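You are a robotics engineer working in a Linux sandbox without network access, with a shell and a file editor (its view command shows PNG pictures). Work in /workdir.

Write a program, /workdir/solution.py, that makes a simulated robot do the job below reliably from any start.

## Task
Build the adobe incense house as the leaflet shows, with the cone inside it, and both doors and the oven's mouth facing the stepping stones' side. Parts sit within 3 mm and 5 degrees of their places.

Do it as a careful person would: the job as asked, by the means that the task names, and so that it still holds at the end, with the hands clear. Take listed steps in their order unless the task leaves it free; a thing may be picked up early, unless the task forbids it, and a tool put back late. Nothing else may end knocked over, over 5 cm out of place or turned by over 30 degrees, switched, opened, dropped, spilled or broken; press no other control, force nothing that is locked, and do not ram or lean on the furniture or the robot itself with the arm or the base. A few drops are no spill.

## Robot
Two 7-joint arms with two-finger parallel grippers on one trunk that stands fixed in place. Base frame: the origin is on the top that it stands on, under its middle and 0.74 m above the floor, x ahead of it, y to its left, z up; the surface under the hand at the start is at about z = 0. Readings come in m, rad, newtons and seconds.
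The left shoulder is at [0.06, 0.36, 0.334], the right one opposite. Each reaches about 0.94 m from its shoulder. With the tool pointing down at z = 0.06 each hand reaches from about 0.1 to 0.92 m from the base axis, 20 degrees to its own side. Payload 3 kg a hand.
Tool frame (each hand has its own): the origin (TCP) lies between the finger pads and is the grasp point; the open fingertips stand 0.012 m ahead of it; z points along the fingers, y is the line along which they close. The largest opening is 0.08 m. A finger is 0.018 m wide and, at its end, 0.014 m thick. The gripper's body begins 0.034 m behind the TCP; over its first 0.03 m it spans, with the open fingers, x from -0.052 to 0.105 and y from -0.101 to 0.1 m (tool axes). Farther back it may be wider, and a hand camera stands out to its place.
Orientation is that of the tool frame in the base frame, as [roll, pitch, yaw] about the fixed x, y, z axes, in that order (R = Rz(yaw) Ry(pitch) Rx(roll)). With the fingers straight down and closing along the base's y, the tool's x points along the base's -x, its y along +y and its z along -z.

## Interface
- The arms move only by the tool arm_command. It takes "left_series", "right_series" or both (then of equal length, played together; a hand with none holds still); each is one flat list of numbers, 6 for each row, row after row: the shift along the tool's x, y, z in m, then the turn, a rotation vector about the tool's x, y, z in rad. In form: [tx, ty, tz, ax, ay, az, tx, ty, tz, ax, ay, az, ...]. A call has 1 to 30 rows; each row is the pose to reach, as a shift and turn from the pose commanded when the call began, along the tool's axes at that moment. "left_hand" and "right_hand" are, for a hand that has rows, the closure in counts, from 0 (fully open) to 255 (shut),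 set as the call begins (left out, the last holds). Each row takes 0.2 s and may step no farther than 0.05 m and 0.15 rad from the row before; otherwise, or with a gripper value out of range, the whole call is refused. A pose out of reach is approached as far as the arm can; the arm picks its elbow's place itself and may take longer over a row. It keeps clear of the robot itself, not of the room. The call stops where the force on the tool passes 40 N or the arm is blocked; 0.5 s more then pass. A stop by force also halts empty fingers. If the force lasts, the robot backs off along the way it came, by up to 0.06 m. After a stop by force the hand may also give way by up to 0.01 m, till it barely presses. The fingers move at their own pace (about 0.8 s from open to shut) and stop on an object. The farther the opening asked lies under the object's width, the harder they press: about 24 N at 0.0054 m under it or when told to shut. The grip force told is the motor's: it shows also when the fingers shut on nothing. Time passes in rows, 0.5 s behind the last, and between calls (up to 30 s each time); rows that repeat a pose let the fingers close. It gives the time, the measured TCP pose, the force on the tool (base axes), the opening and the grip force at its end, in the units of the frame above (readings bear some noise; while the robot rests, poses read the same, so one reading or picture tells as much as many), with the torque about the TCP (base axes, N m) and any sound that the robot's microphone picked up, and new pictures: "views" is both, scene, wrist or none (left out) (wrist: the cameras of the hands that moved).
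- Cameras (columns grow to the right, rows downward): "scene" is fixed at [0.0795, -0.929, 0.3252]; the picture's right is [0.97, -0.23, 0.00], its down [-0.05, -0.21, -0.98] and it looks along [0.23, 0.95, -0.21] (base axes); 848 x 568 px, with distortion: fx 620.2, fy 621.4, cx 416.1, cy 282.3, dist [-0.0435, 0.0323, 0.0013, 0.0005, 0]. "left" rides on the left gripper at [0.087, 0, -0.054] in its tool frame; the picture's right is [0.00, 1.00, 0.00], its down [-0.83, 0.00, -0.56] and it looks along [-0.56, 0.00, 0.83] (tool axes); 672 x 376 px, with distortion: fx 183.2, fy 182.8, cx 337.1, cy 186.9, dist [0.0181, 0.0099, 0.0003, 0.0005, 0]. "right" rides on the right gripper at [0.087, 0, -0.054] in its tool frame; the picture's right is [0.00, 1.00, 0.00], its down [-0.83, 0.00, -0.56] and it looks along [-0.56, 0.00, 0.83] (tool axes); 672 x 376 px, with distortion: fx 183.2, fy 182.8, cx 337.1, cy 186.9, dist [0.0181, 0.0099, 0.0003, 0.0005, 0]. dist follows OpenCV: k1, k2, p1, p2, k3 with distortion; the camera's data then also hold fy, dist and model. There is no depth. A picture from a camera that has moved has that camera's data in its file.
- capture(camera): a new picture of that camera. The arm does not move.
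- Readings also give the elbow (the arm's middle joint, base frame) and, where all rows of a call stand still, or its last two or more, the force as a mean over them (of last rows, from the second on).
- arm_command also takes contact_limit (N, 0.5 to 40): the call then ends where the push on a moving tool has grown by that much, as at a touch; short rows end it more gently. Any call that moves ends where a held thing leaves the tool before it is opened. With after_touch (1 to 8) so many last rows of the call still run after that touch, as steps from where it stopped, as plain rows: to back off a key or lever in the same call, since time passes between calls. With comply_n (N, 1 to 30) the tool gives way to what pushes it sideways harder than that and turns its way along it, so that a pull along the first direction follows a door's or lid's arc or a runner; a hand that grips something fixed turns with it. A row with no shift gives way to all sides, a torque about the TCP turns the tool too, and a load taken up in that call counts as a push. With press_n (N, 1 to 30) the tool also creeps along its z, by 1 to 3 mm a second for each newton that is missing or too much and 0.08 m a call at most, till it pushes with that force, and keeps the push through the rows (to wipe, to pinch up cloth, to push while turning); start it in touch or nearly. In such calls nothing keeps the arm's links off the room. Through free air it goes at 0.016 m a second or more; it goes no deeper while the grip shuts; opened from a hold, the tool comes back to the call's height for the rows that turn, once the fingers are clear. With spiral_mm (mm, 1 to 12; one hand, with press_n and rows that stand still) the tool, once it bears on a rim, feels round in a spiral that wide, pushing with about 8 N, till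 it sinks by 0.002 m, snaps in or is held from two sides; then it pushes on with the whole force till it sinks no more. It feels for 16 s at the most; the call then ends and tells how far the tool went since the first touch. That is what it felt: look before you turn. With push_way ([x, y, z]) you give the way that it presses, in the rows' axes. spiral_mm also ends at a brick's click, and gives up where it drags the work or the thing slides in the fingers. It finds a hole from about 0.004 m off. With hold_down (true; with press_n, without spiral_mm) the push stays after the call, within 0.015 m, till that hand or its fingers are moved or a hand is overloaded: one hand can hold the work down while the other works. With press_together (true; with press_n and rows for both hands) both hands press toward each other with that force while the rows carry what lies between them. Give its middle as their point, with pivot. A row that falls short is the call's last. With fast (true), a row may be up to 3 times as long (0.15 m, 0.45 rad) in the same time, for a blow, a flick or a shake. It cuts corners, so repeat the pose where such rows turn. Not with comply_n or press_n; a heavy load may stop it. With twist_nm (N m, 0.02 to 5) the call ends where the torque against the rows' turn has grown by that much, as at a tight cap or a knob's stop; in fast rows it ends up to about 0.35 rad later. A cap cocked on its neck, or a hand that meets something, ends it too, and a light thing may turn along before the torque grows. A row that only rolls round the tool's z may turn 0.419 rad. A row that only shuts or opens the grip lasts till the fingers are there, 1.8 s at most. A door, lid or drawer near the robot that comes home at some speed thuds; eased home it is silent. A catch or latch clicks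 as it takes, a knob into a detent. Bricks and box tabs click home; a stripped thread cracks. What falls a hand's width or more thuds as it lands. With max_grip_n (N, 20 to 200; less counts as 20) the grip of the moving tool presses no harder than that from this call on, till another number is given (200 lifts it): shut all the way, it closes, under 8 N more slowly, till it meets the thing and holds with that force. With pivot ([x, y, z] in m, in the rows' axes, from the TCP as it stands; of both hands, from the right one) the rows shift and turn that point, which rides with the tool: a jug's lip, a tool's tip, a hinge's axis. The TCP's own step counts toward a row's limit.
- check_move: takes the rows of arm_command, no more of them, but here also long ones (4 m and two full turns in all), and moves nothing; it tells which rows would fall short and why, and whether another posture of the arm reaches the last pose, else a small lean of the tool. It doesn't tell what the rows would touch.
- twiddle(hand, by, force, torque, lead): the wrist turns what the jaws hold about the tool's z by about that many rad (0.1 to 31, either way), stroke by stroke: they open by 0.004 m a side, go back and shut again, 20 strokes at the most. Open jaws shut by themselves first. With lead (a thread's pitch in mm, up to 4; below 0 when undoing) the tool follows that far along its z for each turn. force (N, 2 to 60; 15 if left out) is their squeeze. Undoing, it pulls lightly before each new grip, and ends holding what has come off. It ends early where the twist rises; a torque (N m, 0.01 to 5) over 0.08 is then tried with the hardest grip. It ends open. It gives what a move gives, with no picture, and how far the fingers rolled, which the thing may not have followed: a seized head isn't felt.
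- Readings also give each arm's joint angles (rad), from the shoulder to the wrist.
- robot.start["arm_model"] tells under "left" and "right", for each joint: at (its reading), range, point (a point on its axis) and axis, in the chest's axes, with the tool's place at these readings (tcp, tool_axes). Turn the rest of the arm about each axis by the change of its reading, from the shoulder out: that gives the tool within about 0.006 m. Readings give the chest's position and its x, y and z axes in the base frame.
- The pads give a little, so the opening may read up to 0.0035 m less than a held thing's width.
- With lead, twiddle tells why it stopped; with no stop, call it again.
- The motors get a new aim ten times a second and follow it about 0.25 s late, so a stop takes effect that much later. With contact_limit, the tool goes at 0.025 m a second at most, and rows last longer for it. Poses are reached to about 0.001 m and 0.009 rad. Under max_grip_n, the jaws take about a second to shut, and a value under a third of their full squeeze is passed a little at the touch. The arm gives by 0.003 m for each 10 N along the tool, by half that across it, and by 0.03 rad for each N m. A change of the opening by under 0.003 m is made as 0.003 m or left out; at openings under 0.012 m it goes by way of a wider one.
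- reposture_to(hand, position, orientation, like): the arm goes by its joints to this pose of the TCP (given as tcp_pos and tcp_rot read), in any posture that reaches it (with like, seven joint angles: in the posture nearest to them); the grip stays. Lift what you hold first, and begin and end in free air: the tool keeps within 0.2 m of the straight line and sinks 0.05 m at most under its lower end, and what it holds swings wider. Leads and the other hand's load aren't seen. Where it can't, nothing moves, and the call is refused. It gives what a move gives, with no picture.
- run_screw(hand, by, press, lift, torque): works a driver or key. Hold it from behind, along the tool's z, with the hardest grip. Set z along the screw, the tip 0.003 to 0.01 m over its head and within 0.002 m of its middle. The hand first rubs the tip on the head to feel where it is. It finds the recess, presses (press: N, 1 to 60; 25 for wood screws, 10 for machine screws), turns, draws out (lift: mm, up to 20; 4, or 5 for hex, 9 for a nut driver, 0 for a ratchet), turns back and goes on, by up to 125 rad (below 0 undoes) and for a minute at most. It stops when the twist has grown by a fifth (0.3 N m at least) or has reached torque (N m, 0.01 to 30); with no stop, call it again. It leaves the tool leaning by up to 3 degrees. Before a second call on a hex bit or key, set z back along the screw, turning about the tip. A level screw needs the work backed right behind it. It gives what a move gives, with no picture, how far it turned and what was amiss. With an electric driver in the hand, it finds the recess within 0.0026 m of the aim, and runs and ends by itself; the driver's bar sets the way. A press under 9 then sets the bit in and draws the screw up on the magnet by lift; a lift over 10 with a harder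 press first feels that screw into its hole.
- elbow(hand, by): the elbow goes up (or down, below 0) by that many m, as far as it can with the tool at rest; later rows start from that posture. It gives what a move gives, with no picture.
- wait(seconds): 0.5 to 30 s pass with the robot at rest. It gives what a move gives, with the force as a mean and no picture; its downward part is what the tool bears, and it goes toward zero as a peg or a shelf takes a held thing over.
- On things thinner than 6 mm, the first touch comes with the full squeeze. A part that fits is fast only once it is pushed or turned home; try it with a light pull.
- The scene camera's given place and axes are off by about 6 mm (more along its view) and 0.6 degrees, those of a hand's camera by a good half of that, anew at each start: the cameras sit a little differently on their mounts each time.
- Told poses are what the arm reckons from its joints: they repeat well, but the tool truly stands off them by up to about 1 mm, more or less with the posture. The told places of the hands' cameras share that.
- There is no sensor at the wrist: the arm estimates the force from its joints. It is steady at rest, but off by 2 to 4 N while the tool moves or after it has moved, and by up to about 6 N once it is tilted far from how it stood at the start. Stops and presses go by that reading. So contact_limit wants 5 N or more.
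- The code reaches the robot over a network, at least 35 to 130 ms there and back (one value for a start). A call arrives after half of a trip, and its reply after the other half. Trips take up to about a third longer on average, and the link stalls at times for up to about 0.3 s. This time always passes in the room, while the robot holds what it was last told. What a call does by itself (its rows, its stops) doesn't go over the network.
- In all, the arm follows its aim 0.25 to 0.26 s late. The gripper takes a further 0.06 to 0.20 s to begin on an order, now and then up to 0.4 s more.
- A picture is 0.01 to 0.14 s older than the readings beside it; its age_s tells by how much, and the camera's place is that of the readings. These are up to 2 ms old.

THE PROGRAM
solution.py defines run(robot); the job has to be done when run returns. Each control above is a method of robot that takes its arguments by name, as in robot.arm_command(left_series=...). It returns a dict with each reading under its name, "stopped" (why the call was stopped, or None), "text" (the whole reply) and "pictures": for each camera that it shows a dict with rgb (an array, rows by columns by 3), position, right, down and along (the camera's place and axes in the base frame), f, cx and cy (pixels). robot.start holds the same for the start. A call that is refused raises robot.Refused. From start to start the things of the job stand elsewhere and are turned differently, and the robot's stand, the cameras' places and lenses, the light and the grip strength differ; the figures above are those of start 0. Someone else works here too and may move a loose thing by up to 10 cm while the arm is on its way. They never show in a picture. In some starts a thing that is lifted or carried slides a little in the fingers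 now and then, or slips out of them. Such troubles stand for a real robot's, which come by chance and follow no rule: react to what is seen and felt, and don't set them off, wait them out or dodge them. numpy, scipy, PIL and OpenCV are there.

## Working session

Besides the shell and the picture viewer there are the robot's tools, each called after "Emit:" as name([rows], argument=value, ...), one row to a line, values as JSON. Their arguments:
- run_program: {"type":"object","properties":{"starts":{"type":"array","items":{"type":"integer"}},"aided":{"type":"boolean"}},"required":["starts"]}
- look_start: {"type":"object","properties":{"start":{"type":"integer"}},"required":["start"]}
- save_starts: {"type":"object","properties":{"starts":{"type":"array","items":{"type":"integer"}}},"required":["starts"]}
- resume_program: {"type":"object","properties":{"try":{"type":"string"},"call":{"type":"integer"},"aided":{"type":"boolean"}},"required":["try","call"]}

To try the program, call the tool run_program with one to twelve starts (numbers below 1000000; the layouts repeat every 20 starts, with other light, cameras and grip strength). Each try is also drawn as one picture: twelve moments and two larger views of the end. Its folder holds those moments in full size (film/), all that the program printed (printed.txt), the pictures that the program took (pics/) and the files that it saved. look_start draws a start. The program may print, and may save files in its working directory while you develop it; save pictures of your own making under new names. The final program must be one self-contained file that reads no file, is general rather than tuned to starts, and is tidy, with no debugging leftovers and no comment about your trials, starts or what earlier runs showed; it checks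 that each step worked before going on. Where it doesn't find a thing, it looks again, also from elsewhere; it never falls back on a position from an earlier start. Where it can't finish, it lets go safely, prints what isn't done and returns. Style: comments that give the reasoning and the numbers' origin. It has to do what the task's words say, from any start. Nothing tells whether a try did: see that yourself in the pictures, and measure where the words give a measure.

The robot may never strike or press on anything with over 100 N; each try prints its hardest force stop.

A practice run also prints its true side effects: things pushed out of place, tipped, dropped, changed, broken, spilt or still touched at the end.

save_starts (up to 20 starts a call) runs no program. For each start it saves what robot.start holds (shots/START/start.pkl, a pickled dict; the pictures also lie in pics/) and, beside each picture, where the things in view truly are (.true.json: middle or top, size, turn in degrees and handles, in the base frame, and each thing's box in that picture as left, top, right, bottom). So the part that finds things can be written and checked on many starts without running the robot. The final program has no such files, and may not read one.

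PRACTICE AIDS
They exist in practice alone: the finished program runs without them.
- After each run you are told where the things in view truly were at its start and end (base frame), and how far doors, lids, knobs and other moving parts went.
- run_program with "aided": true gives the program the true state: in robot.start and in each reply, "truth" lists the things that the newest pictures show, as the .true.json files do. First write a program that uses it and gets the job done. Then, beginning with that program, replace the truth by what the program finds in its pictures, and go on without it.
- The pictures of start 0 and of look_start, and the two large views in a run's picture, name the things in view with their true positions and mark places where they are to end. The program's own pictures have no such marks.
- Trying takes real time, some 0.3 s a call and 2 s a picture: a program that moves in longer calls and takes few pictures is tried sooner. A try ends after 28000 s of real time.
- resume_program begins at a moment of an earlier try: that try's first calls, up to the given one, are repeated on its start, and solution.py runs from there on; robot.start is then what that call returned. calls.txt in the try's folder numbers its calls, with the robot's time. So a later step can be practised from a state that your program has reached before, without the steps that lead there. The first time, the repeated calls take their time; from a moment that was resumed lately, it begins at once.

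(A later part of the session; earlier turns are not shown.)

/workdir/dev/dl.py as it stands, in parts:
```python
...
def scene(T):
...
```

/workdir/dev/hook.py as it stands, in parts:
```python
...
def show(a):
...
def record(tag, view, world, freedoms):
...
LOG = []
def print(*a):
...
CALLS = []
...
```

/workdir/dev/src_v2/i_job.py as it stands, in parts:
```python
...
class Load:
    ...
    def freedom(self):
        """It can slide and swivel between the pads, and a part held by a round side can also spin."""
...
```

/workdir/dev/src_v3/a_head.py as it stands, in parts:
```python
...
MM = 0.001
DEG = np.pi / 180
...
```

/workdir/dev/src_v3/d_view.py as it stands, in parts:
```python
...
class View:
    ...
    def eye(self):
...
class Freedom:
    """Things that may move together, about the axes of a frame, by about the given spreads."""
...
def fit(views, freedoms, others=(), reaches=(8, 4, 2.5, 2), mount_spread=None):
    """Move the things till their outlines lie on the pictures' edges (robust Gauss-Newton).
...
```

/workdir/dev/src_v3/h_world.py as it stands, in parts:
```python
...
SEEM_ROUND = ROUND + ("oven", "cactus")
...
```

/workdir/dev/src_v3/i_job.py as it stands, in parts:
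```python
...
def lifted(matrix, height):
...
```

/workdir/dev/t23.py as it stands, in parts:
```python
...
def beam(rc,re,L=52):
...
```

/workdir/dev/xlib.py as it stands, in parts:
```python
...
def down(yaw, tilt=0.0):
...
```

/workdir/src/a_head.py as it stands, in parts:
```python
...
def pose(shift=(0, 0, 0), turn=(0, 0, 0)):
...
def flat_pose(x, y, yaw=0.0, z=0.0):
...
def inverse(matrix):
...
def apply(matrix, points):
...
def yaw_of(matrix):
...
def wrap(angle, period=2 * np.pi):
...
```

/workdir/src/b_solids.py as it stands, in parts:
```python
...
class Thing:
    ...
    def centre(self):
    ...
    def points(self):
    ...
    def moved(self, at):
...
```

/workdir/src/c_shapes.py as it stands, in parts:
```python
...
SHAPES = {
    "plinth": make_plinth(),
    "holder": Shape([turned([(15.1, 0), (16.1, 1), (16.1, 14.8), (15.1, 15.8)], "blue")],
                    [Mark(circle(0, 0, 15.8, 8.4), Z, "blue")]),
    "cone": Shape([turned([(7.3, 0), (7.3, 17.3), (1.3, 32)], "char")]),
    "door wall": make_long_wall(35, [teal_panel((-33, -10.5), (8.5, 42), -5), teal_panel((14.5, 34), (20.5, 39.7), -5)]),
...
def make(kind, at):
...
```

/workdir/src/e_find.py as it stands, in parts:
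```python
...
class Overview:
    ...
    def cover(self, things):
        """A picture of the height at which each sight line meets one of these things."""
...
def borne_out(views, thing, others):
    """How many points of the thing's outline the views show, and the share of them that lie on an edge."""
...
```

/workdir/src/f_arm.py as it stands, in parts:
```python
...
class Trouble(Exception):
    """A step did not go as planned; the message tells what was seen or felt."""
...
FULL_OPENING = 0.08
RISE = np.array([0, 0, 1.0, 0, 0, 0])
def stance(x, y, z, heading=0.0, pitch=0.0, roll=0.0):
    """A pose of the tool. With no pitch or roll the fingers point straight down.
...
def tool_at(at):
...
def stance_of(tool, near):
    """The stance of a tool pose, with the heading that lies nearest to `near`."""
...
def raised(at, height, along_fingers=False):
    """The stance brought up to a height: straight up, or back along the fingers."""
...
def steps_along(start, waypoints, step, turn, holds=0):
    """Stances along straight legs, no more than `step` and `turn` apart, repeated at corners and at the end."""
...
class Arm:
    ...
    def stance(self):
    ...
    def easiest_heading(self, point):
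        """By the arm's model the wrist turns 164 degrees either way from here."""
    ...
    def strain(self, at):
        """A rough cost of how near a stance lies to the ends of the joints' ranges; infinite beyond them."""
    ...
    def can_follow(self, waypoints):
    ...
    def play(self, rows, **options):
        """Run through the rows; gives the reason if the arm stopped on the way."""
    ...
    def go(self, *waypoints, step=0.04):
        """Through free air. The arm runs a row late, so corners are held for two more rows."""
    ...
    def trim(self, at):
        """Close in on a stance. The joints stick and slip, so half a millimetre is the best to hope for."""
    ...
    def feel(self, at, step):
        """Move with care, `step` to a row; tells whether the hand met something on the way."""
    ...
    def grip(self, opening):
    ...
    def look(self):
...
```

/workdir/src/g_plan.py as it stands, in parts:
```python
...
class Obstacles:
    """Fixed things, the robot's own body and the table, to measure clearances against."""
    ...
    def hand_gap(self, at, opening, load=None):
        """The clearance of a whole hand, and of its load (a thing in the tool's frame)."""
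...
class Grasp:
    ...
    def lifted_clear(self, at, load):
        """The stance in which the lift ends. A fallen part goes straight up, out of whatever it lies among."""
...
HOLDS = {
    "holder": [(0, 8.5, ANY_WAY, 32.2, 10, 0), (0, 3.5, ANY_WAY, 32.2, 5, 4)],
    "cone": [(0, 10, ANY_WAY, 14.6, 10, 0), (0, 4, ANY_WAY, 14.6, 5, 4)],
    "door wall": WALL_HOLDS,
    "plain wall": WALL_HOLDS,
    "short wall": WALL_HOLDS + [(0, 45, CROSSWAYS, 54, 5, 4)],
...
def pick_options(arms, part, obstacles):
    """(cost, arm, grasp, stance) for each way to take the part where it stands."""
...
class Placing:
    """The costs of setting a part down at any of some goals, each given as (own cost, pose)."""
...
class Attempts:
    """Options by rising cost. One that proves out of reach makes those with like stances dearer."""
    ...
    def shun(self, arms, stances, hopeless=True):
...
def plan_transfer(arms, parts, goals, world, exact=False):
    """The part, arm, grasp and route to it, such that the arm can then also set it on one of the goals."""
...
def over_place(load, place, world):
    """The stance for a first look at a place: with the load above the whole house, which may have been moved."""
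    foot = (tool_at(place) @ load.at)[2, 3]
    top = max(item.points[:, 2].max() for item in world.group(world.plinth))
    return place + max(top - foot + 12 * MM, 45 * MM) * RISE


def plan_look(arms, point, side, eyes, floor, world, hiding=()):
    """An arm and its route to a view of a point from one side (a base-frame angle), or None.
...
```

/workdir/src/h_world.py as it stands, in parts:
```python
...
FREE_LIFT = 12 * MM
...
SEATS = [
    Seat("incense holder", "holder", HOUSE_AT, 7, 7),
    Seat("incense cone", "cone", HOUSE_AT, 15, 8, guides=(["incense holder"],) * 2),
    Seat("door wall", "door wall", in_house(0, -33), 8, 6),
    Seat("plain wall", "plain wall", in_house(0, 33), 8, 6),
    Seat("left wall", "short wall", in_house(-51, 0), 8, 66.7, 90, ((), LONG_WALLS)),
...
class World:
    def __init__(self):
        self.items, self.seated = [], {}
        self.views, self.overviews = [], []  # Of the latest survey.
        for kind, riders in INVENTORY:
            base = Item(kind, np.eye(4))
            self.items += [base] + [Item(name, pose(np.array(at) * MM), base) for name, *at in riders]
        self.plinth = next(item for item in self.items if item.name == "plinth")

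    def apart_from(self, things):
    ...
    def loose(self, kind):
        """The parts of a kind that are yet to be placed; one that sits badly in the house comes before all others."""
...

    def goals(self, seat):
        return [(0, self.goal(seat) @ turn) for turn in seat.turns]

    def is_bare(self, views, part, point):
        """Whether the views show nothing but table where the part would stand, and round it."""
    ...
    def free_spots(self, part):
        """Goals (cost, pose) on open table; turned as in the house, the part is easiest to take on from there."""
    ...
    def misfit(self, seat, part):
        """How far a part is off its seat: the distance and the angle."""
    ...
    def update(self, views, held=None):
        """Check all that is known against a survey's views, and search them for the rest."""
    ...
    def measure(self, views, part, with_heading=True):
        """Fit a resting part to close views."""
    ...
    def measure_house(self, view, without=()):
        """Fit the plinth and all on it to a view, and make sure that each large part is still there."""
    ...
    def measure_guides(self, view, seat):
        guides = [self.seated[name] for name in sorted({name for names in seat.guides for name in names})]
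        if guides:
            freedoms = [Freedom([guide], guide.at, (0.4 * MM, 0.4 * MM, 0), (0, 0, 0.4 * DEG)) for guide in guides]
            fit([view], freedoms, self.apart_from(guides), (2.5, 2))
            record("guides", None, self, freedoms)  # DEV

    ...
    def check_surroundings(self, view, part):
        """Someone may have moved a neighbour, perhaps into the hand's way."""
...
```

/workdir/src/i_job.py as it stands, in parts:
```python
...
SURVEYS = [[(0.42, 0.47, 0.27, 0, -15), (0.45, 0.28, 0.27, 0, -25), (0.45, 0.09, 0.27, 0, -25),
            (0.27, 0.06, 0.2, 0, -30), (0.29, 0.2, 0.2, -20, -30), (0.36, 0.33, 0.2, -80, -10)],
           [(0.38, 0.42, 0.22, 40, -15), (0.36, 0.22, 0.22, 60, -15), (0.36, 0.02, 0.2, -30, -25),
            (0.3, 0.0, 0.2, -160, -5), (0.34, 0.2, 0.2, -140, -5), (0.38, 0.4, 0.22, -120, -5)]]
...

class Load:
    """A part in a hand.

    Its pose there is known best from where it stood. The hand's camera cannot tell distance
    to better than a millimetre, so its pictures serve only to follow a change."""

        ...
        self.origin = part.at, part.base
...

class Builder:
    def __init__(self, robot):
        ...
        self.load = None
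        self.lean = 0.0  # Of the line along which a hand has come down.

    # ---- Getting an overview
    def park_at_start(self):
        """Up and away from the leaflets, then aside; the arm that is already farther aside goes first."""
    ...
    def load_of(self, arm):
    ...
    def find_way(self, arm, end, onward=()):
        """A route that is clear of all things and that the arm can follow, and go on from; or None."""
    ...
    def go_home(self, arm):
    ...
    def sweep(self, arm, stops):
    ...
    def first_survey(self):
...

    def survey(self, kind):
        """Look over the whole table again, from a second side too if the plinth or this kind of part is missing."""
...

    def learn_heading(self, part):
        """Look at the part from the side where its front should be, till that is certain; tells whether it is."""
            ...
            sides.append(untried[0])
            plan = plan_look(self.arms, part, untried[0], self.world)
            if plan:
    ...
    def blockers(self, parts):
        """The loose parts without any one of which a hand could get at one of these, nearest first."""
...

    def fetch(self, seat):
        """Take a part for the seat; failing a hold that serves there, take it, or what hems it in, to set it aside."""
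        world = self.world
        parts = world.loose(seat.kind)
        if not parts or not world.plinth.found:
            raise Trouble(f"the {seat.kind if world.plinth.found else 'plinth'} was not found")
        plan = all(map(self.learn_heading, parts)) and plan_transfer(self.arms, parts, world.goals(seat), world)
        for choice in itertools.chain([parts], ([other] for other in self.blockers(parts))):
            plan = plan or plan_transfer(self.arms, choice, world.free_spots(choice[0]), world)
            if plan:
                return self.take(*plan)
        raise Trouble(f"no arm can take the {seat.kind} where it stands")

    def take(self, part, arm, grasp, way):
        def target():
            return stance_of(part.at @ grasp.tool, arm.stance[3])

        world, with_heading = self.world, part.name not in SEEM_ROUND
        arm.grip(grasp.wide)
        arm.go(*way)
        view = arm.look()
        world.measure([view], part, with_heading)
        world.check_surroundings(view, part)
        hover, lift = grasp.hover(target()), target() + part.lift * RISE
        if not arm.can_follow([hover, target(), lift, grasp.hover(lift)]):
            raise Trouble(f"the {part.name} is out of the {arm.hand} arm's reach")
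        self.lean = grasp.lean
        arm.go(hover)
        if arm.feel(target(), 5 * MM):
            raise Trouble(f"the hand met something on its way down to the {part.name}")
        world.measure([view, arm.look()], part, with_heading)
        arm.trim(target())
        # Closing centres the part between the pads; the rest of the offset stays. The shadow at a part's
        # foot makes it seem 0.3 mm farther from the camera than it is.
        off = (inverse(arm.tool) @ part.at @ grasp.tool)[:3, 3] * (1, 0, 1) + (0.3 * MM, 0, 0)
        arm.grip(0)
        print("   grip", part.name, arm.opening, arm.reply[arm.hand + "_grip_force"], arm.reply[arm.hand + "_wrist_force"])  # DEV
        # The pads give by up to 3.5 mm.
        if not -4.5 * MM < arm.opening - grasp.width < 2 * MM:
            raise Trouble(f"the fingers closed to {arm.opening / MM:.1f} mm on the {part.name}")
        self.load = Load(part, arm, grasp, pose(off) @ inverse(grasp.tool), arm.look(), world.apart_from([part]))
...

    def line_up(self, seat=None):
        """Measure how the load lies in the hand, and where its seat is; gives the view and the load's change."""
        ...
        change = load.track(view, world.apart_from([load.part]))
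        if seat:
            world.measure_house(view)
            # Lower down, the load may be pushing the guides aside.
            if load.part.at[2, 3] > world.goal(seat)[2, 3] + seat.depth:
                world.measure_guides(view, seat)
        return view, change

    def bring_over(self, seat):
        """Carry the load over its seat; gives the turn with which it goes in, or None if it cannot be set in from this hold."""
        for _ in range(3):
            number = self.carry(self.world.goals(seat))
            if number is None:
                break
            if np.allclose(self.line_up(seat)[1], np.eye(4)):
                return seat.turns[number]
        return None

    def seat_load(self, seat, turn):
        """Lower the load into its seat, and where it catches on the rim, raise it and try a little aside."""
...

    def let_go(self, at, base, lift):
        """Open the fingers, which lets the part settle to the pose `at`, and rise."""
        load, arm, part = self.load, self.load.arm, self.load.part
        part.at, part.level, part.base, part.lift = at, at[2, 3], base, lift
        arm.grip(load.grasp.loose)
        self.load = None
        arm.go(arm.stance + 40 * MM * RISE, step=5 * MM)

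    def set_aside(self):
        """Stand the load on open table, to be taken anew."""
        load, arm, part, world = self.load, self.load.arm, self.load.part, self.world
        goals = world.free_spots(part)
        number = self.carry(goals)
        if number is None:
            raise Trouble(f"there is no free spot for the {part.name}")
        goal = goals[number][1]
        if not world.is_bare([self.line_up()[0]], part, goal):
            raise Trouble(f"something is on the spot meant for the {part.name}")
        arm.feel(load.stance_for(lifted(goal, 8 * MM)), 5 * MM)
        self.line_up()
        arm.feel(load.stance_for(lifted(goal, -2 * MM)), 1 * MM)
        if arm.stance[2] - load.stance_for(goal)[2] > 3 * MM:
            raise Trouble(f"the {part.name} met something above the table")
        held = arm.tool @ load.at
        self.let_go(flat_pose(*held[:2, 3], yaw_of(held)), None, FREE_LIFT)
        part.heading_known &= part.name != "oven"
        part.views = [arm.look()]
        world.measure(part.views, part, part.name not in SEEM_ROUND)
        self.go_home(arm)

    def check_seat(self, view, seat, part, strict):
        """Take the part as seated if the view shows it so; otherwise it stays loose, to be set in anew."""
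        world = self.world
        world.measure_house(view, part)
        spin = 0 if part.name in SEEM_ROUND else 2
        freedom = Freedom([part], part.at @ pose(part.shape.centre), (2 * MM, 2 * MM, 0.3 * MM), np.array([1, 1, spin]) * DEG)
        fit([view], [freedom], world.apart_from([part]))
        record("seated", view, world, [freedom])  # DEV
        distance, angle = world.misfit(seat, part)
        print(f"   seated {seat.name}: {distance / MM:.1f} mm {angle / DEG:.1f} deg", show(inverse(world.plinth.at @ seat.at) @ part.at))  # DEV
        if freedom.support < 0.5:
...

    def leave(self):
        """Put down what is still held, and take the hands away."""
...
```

```bash
cd /workdir && python3 - <<'EOF'
def sub(f,a,b,n=1):
    s=open(f).read(); assert s.count(a)>=1,(f,a); assert n!=1 or s.count(a)==1,(f,a,s.count(a)); open(f,'w').write(s.replace(a,b))
f='/workdir/src/i_job.py'
s=open(f).read()
a=s.index('class Load:'); b=s.index('class Builder:')
s=s[:a].rstrip('\n')+'''
# Places for a camera (degrees off the side wanted, distance, height): near and low for a part's front,
# higher where it is not known what lies about.
FRONT_EYES = [(off, *place) for off in (0, -20, 20, -40, 40, -60, 60)
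              for place in ((0.09, 0.085), (0.1, 0.11), (0.12, 0.14), (0.13, 0.18))]
ROUND_EYES = [(off, *place) for off in (0, -20, 20) for place in ((0.11, 0.15), (0.07, 0.185), (0.11, 0.185), (0.16, 0.21))]


class Load:
    """A part in a hand.

    Its pose there is known best from where it stood. The hand's camera cannot tell distance
    to better than a millimetre, so its pictures serve only to follow a change."""

    def __init__(self, part, arm, grasp, at, view, others):
        self.part, self.arm, self.grasp = part, arm, grasp
        self.at = self.seen = at  # In the tool's frame: where it is, and where pictures make it seem to be.
        self.trusted = True
        # It swivels about the middle of what the pads cover.
        pad = np.mgrid[-9:10, :1, -6:11].reshape(3, -1).T * MM
        covered = part.shape.distance(apply(inverse(at), pad + (0, grasp.width / 2 - 1.5 * MM, 0))) < 0
        self.pinch = pose(pad[covered].mean(0) if covered.any() else (0, 0, 0))
        self.seen, support = self.fitted(view, others, (1 * MM, 0.3 * MM, 1 * MM), 0.5 * DEG)
        print("     held", f"{support:.2f}", show(self.seen @ inverse(self.at)))  # DEV
        if support < 0.5:
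            raise Trouble(f"the {part.name} does not lie in the hand as it should")

    def stance_for(self, goal):
        return stance_of(goal @ inverse(self.at), self.arm.stance[3])

    def fitted(self, view, others, shifts, spin, drop=0.0, swivel=0.0):
        """The pose in the tool's frame that fits the view, from a start that much lower and turned, and its support.

        It may shift ahead, between the pads and downward, and spin between them."""
        frame = view.tool @ self.pinch @ pose(turn=Y * stance_of(view.tool, 0)[4])
        trial = self.part.moved(frame @ pose(Z * drop, Y * swivel) @ inverse(frame) @ view.tool @ self.seen)
        fit([view], [freedom := Freedom([trial], frame @ pose(Z * drop), shifts, Y * spin)], others)
        return inverse(view.tool) @ trial.at, freedom.support

    def track(self, view, others):
        """Follow the part if it has swivelled or slid; gives the change, in the tool's frame.

        Against another background an outline seems to move by up to a pixel, so a freer fit
        counts only where it is clearly better borne out."""
        seen, support = self.seen, borne_out([view], self.part.moved(view.tool @ self.seen), others)[1]
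        tried = [support]  # DEV
        starts = list(itertools.product((0, 5 * MM, 10 * MM), (0, -15 * DEG, 15 * DEG)))
        for shifts, count in (((0, 0, 0), 3), ((0, 0, 3 * MM), 9), ((3 * MM, 0.3 * MM, 3 * MM), 9)):
            for start in starts[:count]:
                if support < 0.85:
                    trial, own = self.fitted(view, others, shifts, 6 * DEG, *start)
                    tried.append(own)  # DEV
                    if own > support + 0.15:
                        seen, support = trial, own
        change = seen @ inverse(self.seen)
        print(f"     track #{view.number} {support:.2f}", *[f"{x:.2f}" for x in tried[:5]], "" if seen is self.seen else "MOVED " + show(change))  # DEV
        if support < 0.5:
            self.trusted = False
            raise Trouble(f"the {self.part.name} does not lie in the hand as it should")
        self.at, self.seen = change @ self.at, seen
        self.part.at = view.tool @ self.at
        return change


'''+s[b:]
open(f,'w').write(s)
sub(f,"        self.lean = 0.0  # Of the line along which a hand has come down.\n","        self.along_fingers = False  # How the hand that is down has to come back up.\n        self.refits = dict.fromkeys(SEATS, 0)  # How often a part was found to sit badly.\n")
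a=s.index('    def survey(self, kind)')
s=open(f).read(); a=s.index('    def survey(self, kind)'); b=s.index('    def learn_heading')
s=s[:a]+'''    def survey(self):
        """Look over the whole table again, from a second side too if something is missing."""
        for stops in SURVEYS:
            views = []
            for arm in self.arms:
                if not self.load_of(arm):
                    views += self.sweep(arm, stops)
                    self.go_home(arm)
            self.world.update(views, self.load and self.load.part)
            if self.world.plinth.found and all(part.found or part.in_doubt for part in self.world.parts):
                return

    def look_round(self, point, eyes=ROUND_EYES, floor=0.127):
        """Views of a place from up to six sides. The floor keeps the fingertips above a long wall that stands on end."""
        views, sides = [], list(np.arange(6) * 60 * DEG)
        for arm in sorted(self.arms, key=lambda arm: -arm.side * point[1]):
            if len(views) < 4 and not self.load_of(arm):
                arm.grip(FULL_OPENING)
                facing = arm.easiest_heading(point) + np.pi
                for side in sorted(sides, key=lambda side: arm.side * wrap(side - facing)):
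                    plan = plan_look([arm], point, side, eyes, floor, self.world)
                    if plan:
                        arm.go(*plan[1])
                        views.append(arm.look())
                        sides.remove(side)
                self.go_home(arm)
        return views

    def find_strays(self):
        """Look closely wherever a part is in doubt, or a missing one may lie."""
        visited = []
        for _ in range(8):
            place = next((place for place in self.world.likely_places()
                          if all(np.linalg.norm((place - other)[:2]) > 0.05 for other in visited)), None)
            if place is None:
                return
            visited.append(place)
            self.world.identify(self.look_round(place), place, self.load and self.load.part)

'''+s[b:]
open(f,'w').write(s)
sub(f,"plan = plan_look(self.arms, part, untried[0], self.world)","plan = plan_look(self.arms, part.centre, untried[0], FRONT_EYES, 0, self.world, self.world.apart_from([part]))")
s=open(f).read(); a=s.index('    def fetch(self, seat)'); b=s.index('    def line_up')
s=s[:a]+'''    def fetch(self, seat):
        """Take a part for the seat. Failing a hold that serves there, take it, or what hems it in, to set it aside.

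        Parts that have fallen are stood up before all else."""
        world = self.world
        for stray in world.strays(seat.kind):
            plan = plan_transfer(self.arms, [stray], world.free_spots(stray), world)
            if plan:
                return self.take(*plan)
        parts = [part for part in world.loose(seat.kind) if part.upright]
        if not world.loose(seat.kind) or not world.plinth.found:
            raise Trouble(f"the {seat.kind if world.plinth.found else 'plinth'} was not found")
        plan = parts and all(map(self.learn_heading, parts)) and plan_transfer(self.arms, parts, world.goals(seat), world, True)
        for choice in itertools.chain([parts], ([other] for other in self.blockers(world.loose(seat.kind)))):
            plan = plan or choice and plan_transfer(self.arms, choice, world.free_spots(choice[0]), world)
            if plan:
                return self.take(*plan)
        raise Trouble(f"no arm can take the {seat.kind} where it stands")

    def side_views(self, arm, part):
        """A view from about a quarter turn aside, where there is room: it tells the distance that a first view cannot."""
        here, obstacles = arm.stance, Obstacles(self.world.apart_from([]))
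        options = [stance(*part.centre[:2], here[2], here[3] + turn * DEG, pitch * DEG)
                   for turn in (80, -80, 55, -55) for pitch in (0, -15)]
        for at in sorted(options, key=lambda at: arm.strain(at) - abs(at[3] - here[3]) / (10 * DEG)):
            if (arm.strain(at) < np.inf and arm.can_follow([at, here])
                    and all(obstacles.hand_gap(step, arm.opening) > 12 * MM for step in steps_along(here, [at], 0.02, 0.15))):
                arm.go(at)
                view = arm.look()
                arm.go(here)
                return [view]
        return []

    def take(self, part, arm, grasp, way):
        def target():
            return stance_of(part.at @ grasp.tool, arm.stance[3])

        world, with_heading = self.world, grasp.turning or part.name not in SEEM_ROUND
        arm.grip(grasp.wide)
        arm.go(*way)
        views = [arm.look()]
        world.measure(views, part, with_heading)
        world.check_surroundings(views[0], part)
        views += self.side_views(arm, part)
        world.measure(views, part, with_heading)
        hover, lift = grasp.hover(target()), target() + part.lift * RISE
        if not arm.can_follow([hover, target(), lift, grasp.lifted_clear(lift, part.moved(inverse(grasp.tool)))]):
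            raise Trouble(f"the {part.name} is out of the {arm.hand} arm's reach")
        self.along_fingers = grasp.along_fingers
        arm.go(hover)
        if arm.feel(target(), 5 * MM):
            raise Trouble(f"the hand met something on its way down to the {part.name}")
        world.measure(views + [arm.look()], part, with_heading)
        arm.trim(target())
        # Closing centres the part between the pads; the rest of the offset stays.
        off = (inverse(arm.tool) @ part.at @ grasp.tool)[:3, 3] * (1, 0, 1)
        arm.grip(0)
        print("   grip", part.name, arm.opening, arm.reply[arm.hand + "_grip_force"], arm.reply[arm.hand + "_wrist_force"])  # DEV
        part.in_doubt = True
        # The pads give by up to 3.5 mm.
        if not -4.5 * MM < arm.opening - grasp.width < 2 * MM:
            raise Trouble(f"the fingers closed to {arm.opening / MM:.1f} mm on the {part.name}")
        self.load = load = Load(part, arm, grasp, pose(off) @ inverse(grasp.tool), arm.look(), world.apart_from([part]))
        part.base, part.views, part.in_doubt = None, [], False
        self.along_fingers &= not grasp.turning
        arm.go(arm.stance + part.lift * RISE, step=4 * MM)
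        arm.go(grasp.lifted_clear(arm.stance, part.moved(load.at)), step=20 * MM)
        self.along_fingers = False

    # ---- Setting a part down

    def carry(self, goals):
        """Bring the load over the easiest of some goals; gives its pose there, or None if none is in reach."""
        load, arm = self.load, self.load.arm
        placing = Placing(goals, Obstacles(self.world.apart_from([load.part])))
        options = list(placing.options(arm, load.part, load.grasp, inverse(load.at)))
        attempts = Attempts([cost + abs(place[3] - arm.stance[3]) / np.pi for cost, _, place in options], 12)
        for attempt in attempts:
            _, goal, place = options[attempt]
            way = self.find_way(arm, over_place(load.part.moved(load.at), place, self.world), [place])
            if way:
                arm.go(*way)
                return goal
            attempts.shun([arm] * len(options), [option[2] for option in options])
        return None

'''+s[b:]
open(f,'w').write(s)
sub(f,'''        if seat:
            world.measure_house(view)
            # Lower down, the load may be pushing the guides aside.
            if load.part.at[2, 3] > world.goal(seat)[2, 3] + seat.depth:
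                world.measure_guides(view, seat)
''','''        if seat and load.part.at[2, 3] > world.goal(seat)[2, 3] + seat.depth:
            world.measure_house(view)
            world.measure_guides(view, seat)
        elif seat:
            # Lower down, the load may be pushing the guides aside.
            world.measure_house(view, world.guides(seat))
''')
sub(f,'''            number = self.carry(self.world.goals(seat))
            if number is None:
                break
            if np.allclose(self.line_up(seat)[1], np.eye(4)):
                return seat.turns[number]
''','''            goal = self.carry(self.world.goals(seat))
            if goal is None:
                break
            turn = inverse(self.world.goal(seat)) @ goal
            if np.allclose(self.line_up(seat)[1], np.eye(4)):
                return turn
''')
s=open(f).read(); a=s.index('    def let_go'); b=s.index('    def leave')
s=s[:a]+'''    def let_go(self, at, base, lift):
        """Open the fingers, which lets the part settle to the pose `at`, and rise."""
        load, arm, part = self.load, self.load.arm, self.load.part
        part.at, part.level, part.base, part.lift = at, at[2, 3], base, lift
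        arm.grip(load.grasp.loose)
        self.load = None
        arm.go(raised(arm.stance, arm.stance[2] + 40 * MM, load.grasp.turning), step=5 * MM)

    def set_aside(self):
        """Set the load on open table, to be taken anew."""
        load, arm, part, world = self.load, self.load.arm, self.load.part, self.world
        goal = self.carry(world.free_spots(part))
        if goal is None:
            raise Trouble(f"there is no free spot for the {part.name}")
        if not world.is_bare([self.line_up()[0]], part, apply(goal, part.shape.centre)):
            raise Trouble(f"something is on the spot meant for the {part.name}")
        arm.feel(load.stance_for(lifted(goal, 12 * MM)), 5 * MM)
        self.line_up()
        # A part that has slid in the fingers unseen touches down early.
        arm.feel(load.stance_for(lifted(goal, -3 * MM)), 1 * MM)
        if arm.stance[2] - load.stance_for(goal)[2] > 12 * MM:
            raise Trouble(f"the {part.name} met something above the table")
        held = arm.tool @ load.at
        if load.grasp.turning or not load.trusted:
            part.in_doubt = True
            self.let_go(held, None, FREE_LIFT)
        else:
            self.let_go(flat_pose(*held[:2, 3], yaw_of(held)), None, FREE_LIFT)
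            part.heading_known &= part.name != "oven"
            part.views = [arm.look()]
            world.measure(part.views, part, part.name not in SEEM_ROUND)
        self.go_home(arm)
        if part.in_doubt:
            self.find_strays()

    def check_seat(self, view, seat, part):
        """Take the part as seated if the view shows it so; otherwise it stays loose, to be set in anew."""
        world = self.world
        world.measure_house(view, [part])
        # A part that went all the way down lies within its seat's play, which is large only along a beam.
        shifts = np.array([2 if part.name == "beam" else 0.7, 0.7, 0.3]) * MM
        turns = np.array([1, 1, 0 if part.name in SEEM_ROUND else 2]) * DEG
        fit([view], [freedom := Freedom([part], part.at @ pose(part.shape.centre), shifts, turns)], world.apart_from([part]))
        record("seated", view, world, [freedom])  # DEV
        distance, angle = world.misfit(seat, part)
        print(f"   seated {seat.name}: {distance / MM:.1f} mm {angle / DEG:.1f} deg", show(inverse(world.plinth.at @ seat.at) @ part.at))  # DEV
        if freedom.support < 0.5:
            part.in_doubt = True
            raise Trouble(f"the {seat.name} is not seen in its place")
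        # The task allows 3 mm and 5 degrees; the first tries leave a margin for the measurement's error.
        if max(distance / (3 * MM), angle / (5 * DEG)) < (0.75 if self.refits[seat] < 2 else 1):
            world.seated[seat.name] = part
        else:
            self.refits[seat] += 1
            print(f"The {seat.name} sits {distance / MM:.1f} mm and {angle / DEG:.0f} degrees off; setting it in anew.")

    # ---- The leaflet's steps

    def advance(self, seat):
        """Take a part and set it in the seat, or else aside."""
        if not self.load:
            self.fetch(seat)
        load, arm, part = self.load, self.load.arm, self.load.part
        ready = part.name == seat.kind and part.heading_known and load.trusted and load.grasp.exact
        turn = self.bring_over(seat) if ready else None
        if turn is None:
            return self.set_aside()
        self.seat_load(seat, turn)
        held = arm.tool @ load.at
        self.let_go(flat_pose(*held[:2, 3], yaw_of(held), self.world.goal(seat)[2, 3]), self.world.plinth, seat.depth + 5 * MM)
        self.check_seat(arm.look(), seat, part)
        self.go_home(arm)

    def withdraw(self, arm):
        """Back out of wherever the hand is and go home, with the load if it is still there."""
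        load = self.load_of(arm)
        if load and arm.opening < load.grasp.width - 4.5 * MM:
            print(f"The {load.part.name} has slipped out of the fingers.")
            load.part.at, load.part.found, load.part.in_doubt = arm.tool @ load.at, False, True
            self.load = load = None
        if np.linalg.norm(arm.stance[:3] - arm.home[:3]) > 0.02:
            arm.setbacks.append(arm.stance)
            if not load and arm.reply[arm.hand + "_grip_force"] > 5:
                arm.grip(min(arm.opening + 8 * MM, FULL_OPENING))
            if arm.stance[2] < 0.17:
                low = arm.stance + FREE_LIFT * RISE
                arm.go(low, raised(low, max(0.11, low[2] + 0.02), self.along_fingers), step=8 * MM)
            self.along_fingers = False
            self.go_home(arm)

    def open_seats(self):
        return [seat for seat in SEATS if seat.name not in self.world.seated]

    def build(self):
        self.park_at_start()
        self.first_survey()
        patience, troubled = dict.fromkeys(SEATS, 24), False
        while self.open_seats() and patience[self.open_seats()[0]] > 0:
            seat = self.open_seats()[0]
            patience[seat] -= 1
            print("==", seat.name, max(arm.reply["time_s"] for arm in self.arms))  # DEV
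            try:
                if troubled:
                    for arm in self.arms:
                        self.withdraw(arm)
                    self.survey()
                    self.find_strays()
                troubled = False
                self.advance(self.open_seats()[0])
            except Trouble as trouble:
                print(f"Looking again: {trouble}.")
                patience[seat] -= 2
                troubled = True

'''+s[b:]
open(f,'w').write(s)
f='/workdir/src/g_plan.py'
sub(f,"    foot = (tool_at(place) @ load.at)[2, 3]\n","    foot = load.moved(tool_at(place) @ load.at).points[:, 2].min()\n")
f='/workdir/src/h_world.py'
sub(f,'''    def goals(self, seat):''','''    def guides(self, seat):
        return [part for name, part in self.seated.items() if any(name in names for names in seat.guides)]

    def goals(self, seat):''')
sub(f,"guides = [self.seated[name] for name in sorted({name for names in seat.guides for name in names})]","guides = self.guides(seat)")
sub(f,'''        self.plinth = next(''','''        self.parts = [item for item in self.items if item.name in HOLDS]
        self.plinth = next(''')
EOF
cat > dev/x7.py <<'EOF'

# data run: drop parts and take rings of views
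def _run(robot):
    b = Builder(robot); w = b.world; b.park_at_start(); b.first_survey()
    seed = int(abs(robot.start["left_tcp_pos"][0]) * 1e4); rnd = np.random.default_rng(seed)
    NAME = {'door wall':'door wall','plain wall':'plain wall','short wall':'short wall','beam':'roof beam','roof':'flat roof','room':'upper room','chimney':'chimney pot','holder':'incense holder','cone':'incense cone','oven':'dome oven','cactus':'clay cactus'}
    kinds = list(rnd.permutation(list(NAME))); DROPS = []; t0 = time.time()
    def truths():
        T = {}
        for c in CALLS[::-1]:
            if c[0] != 'capture': continue
            t = c[3]['truth']; t = t if isinstance(t, list) else t['things']
            for x in t: T.setdefault((x['name'], tuple(x['centre'])), x)
            if c[1] < mark: break
        return list(T.values())
    while kinds and time.time() - t0 < 1500:
        batch = []
        for kind in kinds[:3]:
            try:
                parts = w.loose(kind); plan = parts and plan_transfer(b.arms, parts, w.free_spots(parts[0])[:24], w)
                if not plan: continue
                b.take(*plan); arm, part = b.load.arm, b.load.part; b.line_up()
                end = stance(*np.clip(w.plinth.centre[:2] + rnd.normal(0, 0.08, 2), (0.2, -0.3), (0.4, 0.3)), 0.15, arm.stance[3], rnd.uniform(-25, 20) * DEG)
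                way = b.find_way(arm, end)
                if way:
                    rows = steps_along(arm.stance, way, 0.04, 0.11); arm.play(rows[:rnd.integers(len(rows) // 3, len(rows))] or rows[:1]); b.line_up()
                drop = apply(arm.tool @ b.load.at, part.shape.centre)
                arm.grip(FULL_OPENING); b.load = None; part.found = False; b.go_home(arm); batch.append((part, drop)); print("DROP", kind, drop * 1000)
            except Trouble as t:
                print("trouble", t)
                for arm in b.arms: b.withdraw(arm)
                if b.load: b.load.arm.grip(FULL_OPENING); b.load.part.found = False; b.load = None
        kinds = kinds[3:]; print("mark"); mark = len(LOG)
        views = []
        for arm in b.arms: views += b.sweep(arm, SURVEYS[0]); b.go_home(arm)
        T = truths(); known = [(i.name, i.at.copy()) for i in w.items if i.found]
        for part, drop in batch:
            m = [t for t in T if t['name'] == NAME[part.name] and all(np.linalg.norm(apply(at, SHAPES[k].centre) - t['centre']) > 0.004 for k, at in known if k == part.name)]
            if not m: print("NOT SEEN", part.name); continue
            t = min(m, key=lambda t: np.linalg.norm(t['centre'] - drop)); print("LIES", part.name, t['centre'], t['tilt'], t['yaw'])
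            point = np.r_[np.array(t['centre'][:2]) + rnd.normal(0, 0.012, 2), 0.01]
            try:
                high = b.look_round(point); low = []
                if part.name in ('room', 'chimney', 'holder', 'oven', 'roof', 'cone'):
                    low = b.look_round(point, [(off, *p) for off in (0, -20, 20) for p in ((0.1, 0.105), (0.08, 0.135))], 0.078)
            except Trouble as tr:
                print("trouble", tr)
                for arm in b.arms: b.withdraw(arm)
                continue
            DROPS.append(dict(kind=part.name, drop=drop, point=point, truth=t, all=truths(), known=known, survey=[v.number for v in views], high=[v.number for v in high], low=[v.number for v in low]))
            pickle.dump(DROPS, open("drops.pkl", "wb"))
EOF
python3 build.py dev/x7.py; export OMP_NUM_THREADS=1; cat > dev/plan_dry.py <<'EOF'

def dry(robot, T, arms, only=None):
    w = World(); S = scene(T)
    for it in w.items:
        m = [t for t in S if t.name == it.name]
        if m: it.at = m[0].at; it.found = True; S.remove(m[0])
    w.is_bare = lambda views, part, at: at[1] > -0.27
    if only: return w
    def stage(parts, seat):
        goals = w.free_spots(parts[0]); p = plan_transfer(arms, parts, goals, w)
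        if p:
            o = min(Placing(goals, Obstacles(w.apart_from([p[0]]))).options(p[1], p[0], p[2], p[2].tool), key=lambda o: o[0]); p[0].at = o[1]
        return p
    for seat in SEATS:
        parts = w.loose(seat.kind); t0 = time.time()
        if not parts: print("  missing", seat.kind); w.seated[seat.name] = make(seat.kind, w.goal(seat)); continue
        p = plan_transfer(arms, parts, w.goals(seat), w, True)
        if not p:
            print("  NO DIRECT PLAN", seat.name, round(time.time() - t0))
            p = stage(parts, seat)
            if not p: print("  NO PLAN AT ALL", seat.name, len(pick_options(arms, parts[0], Obstacles(w.apart_from(parts[:1])))))
            else:
                p = plan_transfer(arms, parts, w.goals(seat), w, True)
                if not p: print("  NO SECOND PLAN", seat.name)
        part = p[0] if p else parts[0]
        part.at = w.goal(seat); part.base = w.plinth; w.seated[seat.name] = part
EOF
python3 -V; timeout 500 python3 dev/t17.py 0 2>&1 | cut -c1-170
```

```text
2298 lines
Python 3.13.15
== 0
  plan holder right cost 10.0 [186.0 329.0 23.2 161.0 24.0 0.0] [284.2 16.5 30.2 148.0 24.0 0.0] 9 5 0.18
  plan cone left cost 8.3 [479.0 198.0 24.3 -180.0 -18.0 0.0] [284.2 16.5 39.3 -182.0 -18.0 0.0] 5 4 0.18
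  plan door wall right cost 0.1 [305.0 186.0 58.0 99.0 0.0 0.0] [251.3 17.6 57.0 88.0 0.0 0.0] 8 4 0.18
  plan plain wall right cost 0.1 [348.0 193.0 58.0 99.0 0.0 0.0] [317.2 15.3 57.0 88.0 0.0 0.0] 8 4 0.18
  plan short wall right cost 0.6 [397.0 165.0 58.0 99.0 0.0 0.0] [286.0 67.5 57.0 178.0 0.0 0.0] 8 4 0.18
  plan short wall right cost 1.6 [385.0 236.0 58.0 99.0 0.0 0.0] [282.5 -34.5 57.0 178.0 0.0 0.0] 8 4 0.18
  plan beam left cost 2.7 [283.9 -241.4 27.0 3.0 0.0 0.0] [334.1 40.8 67.0 -2.0 0.0 0.0] 8 4 0.18
  plan beam left cost 3.4 [285.9 -279.4 27.0 3.0 0.0 0.0] [332.3 -11.2 67.0 -2.0 0.0 0.0] 8 4 0.18
  plan beam left cost 4.9 [287.9 -317.4 27.0 3.0 0.0 0.0] [333.2 14.8 67.0 -2.0 0.0 0.0] 9 5 0.18
  NO DIRECT PLAN flat roof 0
  plan roof right cost 12.3 [502.0 -318.0 13.5 28.0 0.0 0.0] [200.0 180.0 13.5 88.0 0.0 0.0] 5 6 0.18
  plan roof right cost 1.4 [200.6 198.0 22.5 88.0 0.0 0.0] [284.9 34.5 86.5 88.0 0.0 0.0] 8 4 0.18
  plan room left cost 1.7 [136.0 -136.0 24.5 -55.0 0.0 0.0] [284.9 34.5 94.9 -182.0 0.0 0.0] 8 4 0.18
  plan chimney right cost 1.0 [131.0 103.0 19.0 112.0 0.0 0.0] [287.3 -10.6 89.4 103.0 0.0 0.0] 7 4 0.18
  plan oven left cost 4.4 [392.0 -131.0 23.8 -114.0 -18.0 0.0] [236.7 -83.9 30.8 -92.0 -18.0 0.0] 7 4 0.18
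  plan cactus right cost 1.7 [411.0 53.0 54.0 -30.0 0.0 0.0] [300.6 -88.1 61.0 88.0 0.0 0.0] 7 4 0.18
15 s
```

Emit:
run_program(starts=[61,63,64,66,67,68], aided=true)

```text
start 61: the program ran to its end; ended at 1158 s after 719 calls; force stops 0; side effects: none; picture: runs/021_start61/film.png
truly, at the start (base frame, m): clay yard plinth middle [0.277, 0.029, 0.007], turned 31.0 degrees; door wall middle [0.361, 0.235, 0.042], turned -90.0 degrees; plain wall middle [0.405, 0.235, 0.042], turned -90.0 degrees; short wall middle [0.449, 0.271, 0.042], turned -90.0 degrees; short wall middle [0.449, 0.199, 0.042], turned -90.0 degrees; roof beam middle [0.174, -0.149, 0.019], turned 30.0 degrees; roof beam middle [0.193, -0.182, 0.019], turned 30.0 degrees; roof beam middle [0.213, -0.215, 0.019], turned 30.0 degrees; flat roof middle [0.515, -0.305, 0.011], turned -92.0 degrees; upper room middle [0.417, 0.375, 0.016], turned 34.0 degrees; chimney pot middle [0.371, -0.157, 0.013], turned 161.0 degrees; incense holder middle [0.244, 0.258, 0.008], turned -85.0 degrees; incense cone middle [0.256, 0.187, 0.016], turned -19.0 degrees; dome oven middle [0.445, -0.168, 0.02], turned -54.0 degrees; clay cactus middle [0.312, -0.208, 0.034], turned 108.0 degrees; adobe house leaflet middle [0.639, 0.032, 0.133], turned -91.0 degrees
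truly, at the end (base frame, m): 
real 1104 cpu 90 seated 0 troubles [] []

start 63: the program ran to its end; ended at 1380 s after 871 calls; force stops 0; side effects: none; picture: runs/021_start63/film.png
truly, at the start (base frame, m): clay yard plinth middle [0.214, -0.023, 0.007], turned 86.0 degrees; door wall middle [0.383, 0.113, 0.042], turned -118.0 degrees; plain wall middle [0.422, 0.092, 0.042], turned -118.0 degrees; short wall middle [0.477, 0.104, 0.042], turned -118.0 degrees; short wall middle [0.444, 0.04, 0.042], turned -118.0 degrees; roof beam middle [0.226, -0.22, 0.019], turned -2.0 degrees; roof beam middle [0.225, -0.258, 0.019], turned -2.0 degrees; roof beam middle [0.224, -0.296, 0.019], turned -2.0 degrees; flat roof middle [0.367, -0.269, 0.011], turned 122.0 degrees; upper room middle [0.356, -0.063, 0.016], turned 116.0 degrees; chimney pot middle [0.241, 0.176, 0.013], turned -112.0 degrees; incense holder middle [0.125, 0.151, 0.008], turned -124.0 degrees; incense cone middle [0.312, 0.276, 0.016], turned -41.0 degrees; dome oven middle [0.475, -0.065, 0.02], turned -42.0 degrees; clay cactus middle [0.406, -0.161, 0.034], turned 39.0 degrees; adobe house leaflet middle [0.635, -0.114, 0.133], turned -89.0 degrees
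truly, at the end (base frame, m): clay yard plinth middle [0.214, -0.023, 0.007], turned 86.0 degrees; door wall middle [0.2, 0.069, 0.019], turned -108.0 degrees; plain wall middle [0.306, 0.114, 0.013], turned -128.0 degrees; short wall middle [0.477, 0.104, 0.042], turned -118.0 degrees; short wall middle [0.444, 0.04, 0.042], turned -118.0 degrees; roof beam middle [0.227, -0.169, 0.005], turned -2.0 degrees; roof beam middle [0.225, -0.258, 0.019], turned -2.0 degrees; roof beam middle [0.224, -0.296, 0.019], turned -2.0 degrees; flat roof middle [0.205, -0.023, 0.03], turned 142.0 degrees; upper room middle [0.331, 0.002, 0.016], turned 116.0 degrees; chimney pot middle [0.041, 0.058, 0.01], turned -92.0 degrees; incense holder middle [0.263, 0.151, 0.008], turned -123.0 degrees; incense cone middle [0.214, 0.091, 0.008], turned 87.0 degrees; dome oven middle [0.475, -0.065, 0.02], turned -42.0 degrees; clay cactus middle [0.406, -0.161, 0.034], turned 39.0 degrees; extruder leaflet middle [0.634, -0.725, 0.133], turned -90.0 degrees
real 1367 cpu 100 seated 0 troubles [] []

start 64: the program ran to its end; ended at 1438 s after 917 calls; force stops 0; side effects: adobe left was dropped, not set down; adobe front was dropped, not set down; adobe oven was dropped, not set down; picture: runs/021_start64/film.png
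truly, at the start (base frame, m): clay yard plinth middle [0.2, 0.029, 0.007], turned -97.0 degrees; door wall middle [0.336, 0.168, 0.042], turned -88.0 degrees; plain wall middle [0.38, 0.17, 0.042], turned -88.0 degrees; short wall middle [0.423, 0.207, 0.042], turned -88.0 degrees; short wall middle [0.425, 0.135, 0.042], turned -88.0 degrees; roof beam middle [0.171, -0.177, 0.019], turned -16.0 degrees; roof beam middle [0.161, -0.213, 0.019], turned -16.0 degrees; roof beam middle [0.15, -0.249, 0.019], turned -16.0 degrees; flat roof middle [0.367, 0.016, 0.011], turned -31.0 degrees; upper room middle [0.176, 0.192, 0.016], turned -132.0 degrees; chimney pot middle [0.118, 0.187, 0.013], turned 157.0 degrees; incense holder middle [0.329, -0.068, 0.008], turned 160.0 degrees; incense cone middle [0.429, 0.349, 0.016], turned 47.0 degrees; dome oven middle [0.356, -0.271, 0.02], turned 92.0 degrees; clay cactus middle [0.344, -0.166, 0.034], turned -8.0 degrees; adobe house leaflet middle [0.589, -0.004, 0.133], turned -90.0 degrees
truly, at the end (base frame, m): clay yard plinth middle [0.2, 0.029, 0.007], turned -97.0 degrees; door wall middle [0.312, 0.129, 0.018], turned -85.0 degrees; plain wall middle [0.379, 0.169, 0.042], turned -88.0 degrees; short wall middle [0.269, 0.074, 0.047], turned -88.0 degrees; short wall middle [0.425, 0.135, 0.042], turned -88.0 degrees; roof beam middle [0.248, -0.138, 0.005], turned -16.0 degrees; roof beam middle [0.161, -0.213, 0.019], turned -16.0 degrees; roof beam middle [0.15, -0.249, 0.019], turned -16.0 degrees; flat roof middle [0.367, 0.016, 0.011], turned -31.0 degrees; upper room middle [0.169, 0.19, 0.016], turned -129.0 degrees; chimney pot middle [0.255, 0.186, 0.013], turned 157.0 degrees; incense holder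 middle [0.37, 0.005, 0.015], turned -156.0 degrees; incense cone middle [0.25, 0.41, 0.007], turned 33.0 degrees; dome oven middle [0.205, 0.067, 0.034], turned 88.0 degrees; clay cactus middle [0.313, -0.106, 0.016], turned -18.0 degrees; extruder leaflet middle [0.584, -0.625, 0.133], turned -90.0 degrees
real 1436 cpu 94 seated 0 troubles [] []

start 66: the program ran to its end; ended at 1339 s after 856 calls; force stops 0; side effects: none; picture: runs/021_start66/film.png
truly, at the start (base frame, m): clay yard plinth middle [0.318, 0.036, 0.007], turned -86.0 degrees; door wall middle [0.347, 0.234, 0.042], turned -86.0 degrees; plain wall middle [0.391, 0.237, 0.042], turned -86.0 degrees; short wall middle [0.433, 0.275, 0.042], turned -86.0 degrees; short wall middle [0.437, 0.203, 0.042], turned -86.0 degrees; roof beam middle [0.131, -0.159, 0.019], turned 36.0 degrees; roof beam middle [0.153, -0.19, 0.019], turned 36.0 degrees; roof beam middle [0.175, -0.221, 0.019], turned 36.0 degrees; flat roof middle [0.433, -0.206, 0.011], turned -171.0 degrees; upper room middle [0.201, 0.294, 0.016], turned -70.0 degrees; chimney pot middle [0.385, -0.303, 0.013], turned -47.0 degrees; incense holder middle [0.442, 0.387, 0.008], turned 138.0 degrees; incense cone middle [0.165, 0.002, 0.016], turned -164.0 degrees; dome oven middle [0.438, 0.004, 0.02], turned -161.0 degrees; clay cactus middle [0.454, -0.137, 0.034], turned 150.0 degrees; adobe house leaflet middle [0.634, 0.02, 0.133], turned -90.0 degrees
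truly, at the end (base frame, m): clay yard plinth middle [0.318, 0.036, 0.007], turned -86.0 degrees; door wall middle [0.347, 0.234, 0.042], turned -86.0 degrees; plain wall middle [0.391, 0.237, 0.042], turned -86.0 degrees; short wall middle [0.433, 0.275, 0.042], turned -86.0 degrees; short wall middle [0.43, 0.057, 0.027], turned -72.0 degrees; roof beam middle [0.201, 0.035, 0.005], turned 55.0 degrees; roof beam middle [0.153, -0.19, 0.019], turned 36.0 degrees; roof beam middle [0.175, -0.221, 0.019], turned 36.0 degrees; flat roof middle [0.292, -0.005, 0.025], turned -171.0 degrees; upper room middle [0.225, 0.364, 0.016], turned -64.0 degrees; chimney pot middle [0.387, -0.208, 0.013], turned -47.0 degrees; incense holder middle [0.442, 0.387, 0.008], turned 138.0 degrees; incense cone middle [0.306, 0.14, 0.021], turned 155.0 degrees; dome oven middle [0.314, 0.08, 0.034], turned -166.0 degrees; clay cactus middle [0.42, -0.029, 0.01], turned -152.0 degrees; candle middle [0.347, 0.709, 0.04], turned -90.0 degrees
real 1348 cpu 94 seated 0 troubles [] []

start 67: the program ran to its end; ended at 1209 s after 763 calls; force stops 0; side effects: adobe oven was dropped, not set down; adobe back was dropped, not set down; adobe roof was dropped, not set down; adobe storey was dropped, not set down; picture: runs/021_start67/film.png
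truly, at the start (base frame, m): clay yard plinth middle [0.207, -0.045, 0.007], turned -6.0 degrees; door wall middle [0.301, 0.184, 0.042], turned -68.0 degrees; plain wall middle [0.342, 0.201, 0.042], turned -68.0 degrees; short wall middle [0.369, 0.25, 0.042], turned -68.0 degrees; short wall middle [0.396, 0.184, 0.042], turned -68.0 degrees; roof beam middle [0.174, -0.17, 0.019], turned 0.0 degrees; roof beam middle [0.174, -0.208, 0.019], turned 0.0 degrees; roof beam middle [0.174, -0.246, 0.019], turned 0.0 degrees; flat roof middle [0.417, -0.327, 0.011], turned 75.0 degrees; upper room middle [0.422, -0.225, 0.016], turned -27.0 degrees; chimney pot middle [0.363, -0.063, 0.013], turned -46.0 degrees; incense holder middle [0.141, 0.079, 0.008], turned 27.0 degrees; incense cone middle [0.341, 0.056, 0.016], turned -175.0 degrees; dome oven middle [0.362, -0.146, 0.02], turned -168.0 degrees; clay cactus middle [0.392, 0.035, 0.034], turned -14.0 degrees; extruder barrel middle [0.435, -0.47, 0.05], turned -90.0 degrees
truly, at the end (base frame, m): clay yard plinth middle [0.207, -0.045, 0.007], turned -6.0 degrees; door wall middle [0.118, -0.024, 0.02], turned -156.0 degrees; plain wall middle [0.221, -0.064, 0.019], turned -46.0 degrees; short wall middle [0.369, 0.25, 0.042], turned -68.0 degrees; short wall middle [0.396, 0.184, 0.042], turned -68.0 degrees; roof beam middle [0.206, 0.003, 0.02], turned -5.0 degrees; roof beam middle [0.174, -0.208, 0.019], turned 0.0 degrees; roof beam middle [0.174, -0.246, 0.019], turned 0.0 degrees; flat roof middle [0.375, -0.044, 0.009], turned -159.0 degrees; upper room middle [0.319, -0.104, 0.025], turned -6.0 degrees; chimney pot middle [0.408, -0.075, 0.013], turned -93.0 degrees; incense holder middle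 [0.141, 0.079, 0.008], turned 27.0 degrees; incense cone middle [0.327, 0.108, 0.016], turned 1.0 degrees; dome oven middle [0.391, 0.125, 0.027], turned -162.0 degrees; clay cactus middle [0.392, 0.035, 0.034], turned -14.0 degrees; extruder leaflet middle [0.634, -0.725, 0.133], turned -90.0 degrees
real 1201 cpu 91 seated 0 troubles [] []

start 68: the program ran to its end; ended at 1692 s after 1029 calls; force stops 0; side effects: adobe storey was dropped, not set down; adobe roof was dropped, not set down; adobe oven was dropped, not set down; picture: runs/021_start68/film.png
truly, at the start (base frame, m): clay yard plinth middle [0.276, -0.017, 0.007], turned 19.0 degrees; door wall middle [0.268, 0.274, 0.042], turned -99.0 degrees; plain wall middle [0.312, 0.268, 0.042], turned -99.0 degrees; short wall middle [0.361, 0.297, 0.042], turned -99.0 degrees; short wall middle [0.35, 0.226, 0.042], turned -99.0 degrees; roof beam middle [0.297, -0.174, 0.019], turned 5.0 degrees; roof beam middle [0.3, -0.212, 0.019], turned 5.0 degrees; roof beam middle [0.304, -0.249, 0.019], turned 5.0 degrees; flat roof middle [0.449, -0.169, 0.011], turned -102.0 degrees; upper room middle [0.241, 0.149, 0.016], turned 0.0 degrees; chimney pot middle [0.469, -0.079, 0.013], turned -24.0 degrees; incense holder middle [0.337, 0.426, 0.008], turned -77.0 degrees; incense cone middle [0.43, 0.247, 0.016], turned -131.0 degrees; dome oven middle [0.446, 0.102, 0.02], turned -125.0 degrees; clay cactus middle [0.088, -0.151, 0.034], turned 44.0 degrees; adobe house leaflet middle [0.617, -0.048, 0.133], turned -84.0 degrees
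truly, at the end (base frame, m): clay yard plinth middle [0.276, -0.017, 0.007], turned 19.0 degrees; door wall middle [0.333, 0.274, 0.048], turned -98.0 degrees; plain wall middle [0.312, 0.268, 0.042], turned -99.0 degrees; short wall middle [0.361, 0.297, 0.042], turned -99.0 degrees; short wall middle [0.35, 0.226, 0.042], turned -99.0 degrees; roof beam middle [0.336, -0.137, 0.005], turned 5.0 degrees; roof beam middle [0.3, -0.212, 0.019], turned 5.0 degrees; roof beam middle [0.304, -0.249, 0.019], turned 5.0 degrees; flat roof middle [0.324, -0.024, 0.025], turned -102.0 degrees; upper room middle [0.29, 0.082, 0.026], turned -32.0 degrees; chimney pot middle [0.468, -0.079, 0.013], turned -24.0 degrees; incense holder middle [0.247, 0.106, 0.008], turned -75.0 degrees; incense cone middle [0.209, -0.085, 0.021], turned -87.0 degrees; dome oven middle [0.421, 0.066, 0.021], turned -113.0 degrees; clay cactus middle [0.236, 0.066, 0.01], turned -66.0 degrees; candle middle [0.347, 0.709, 0.04], turned -90.0 degrees
real 1617 cpu 103 seated 0 troubles [] []
```

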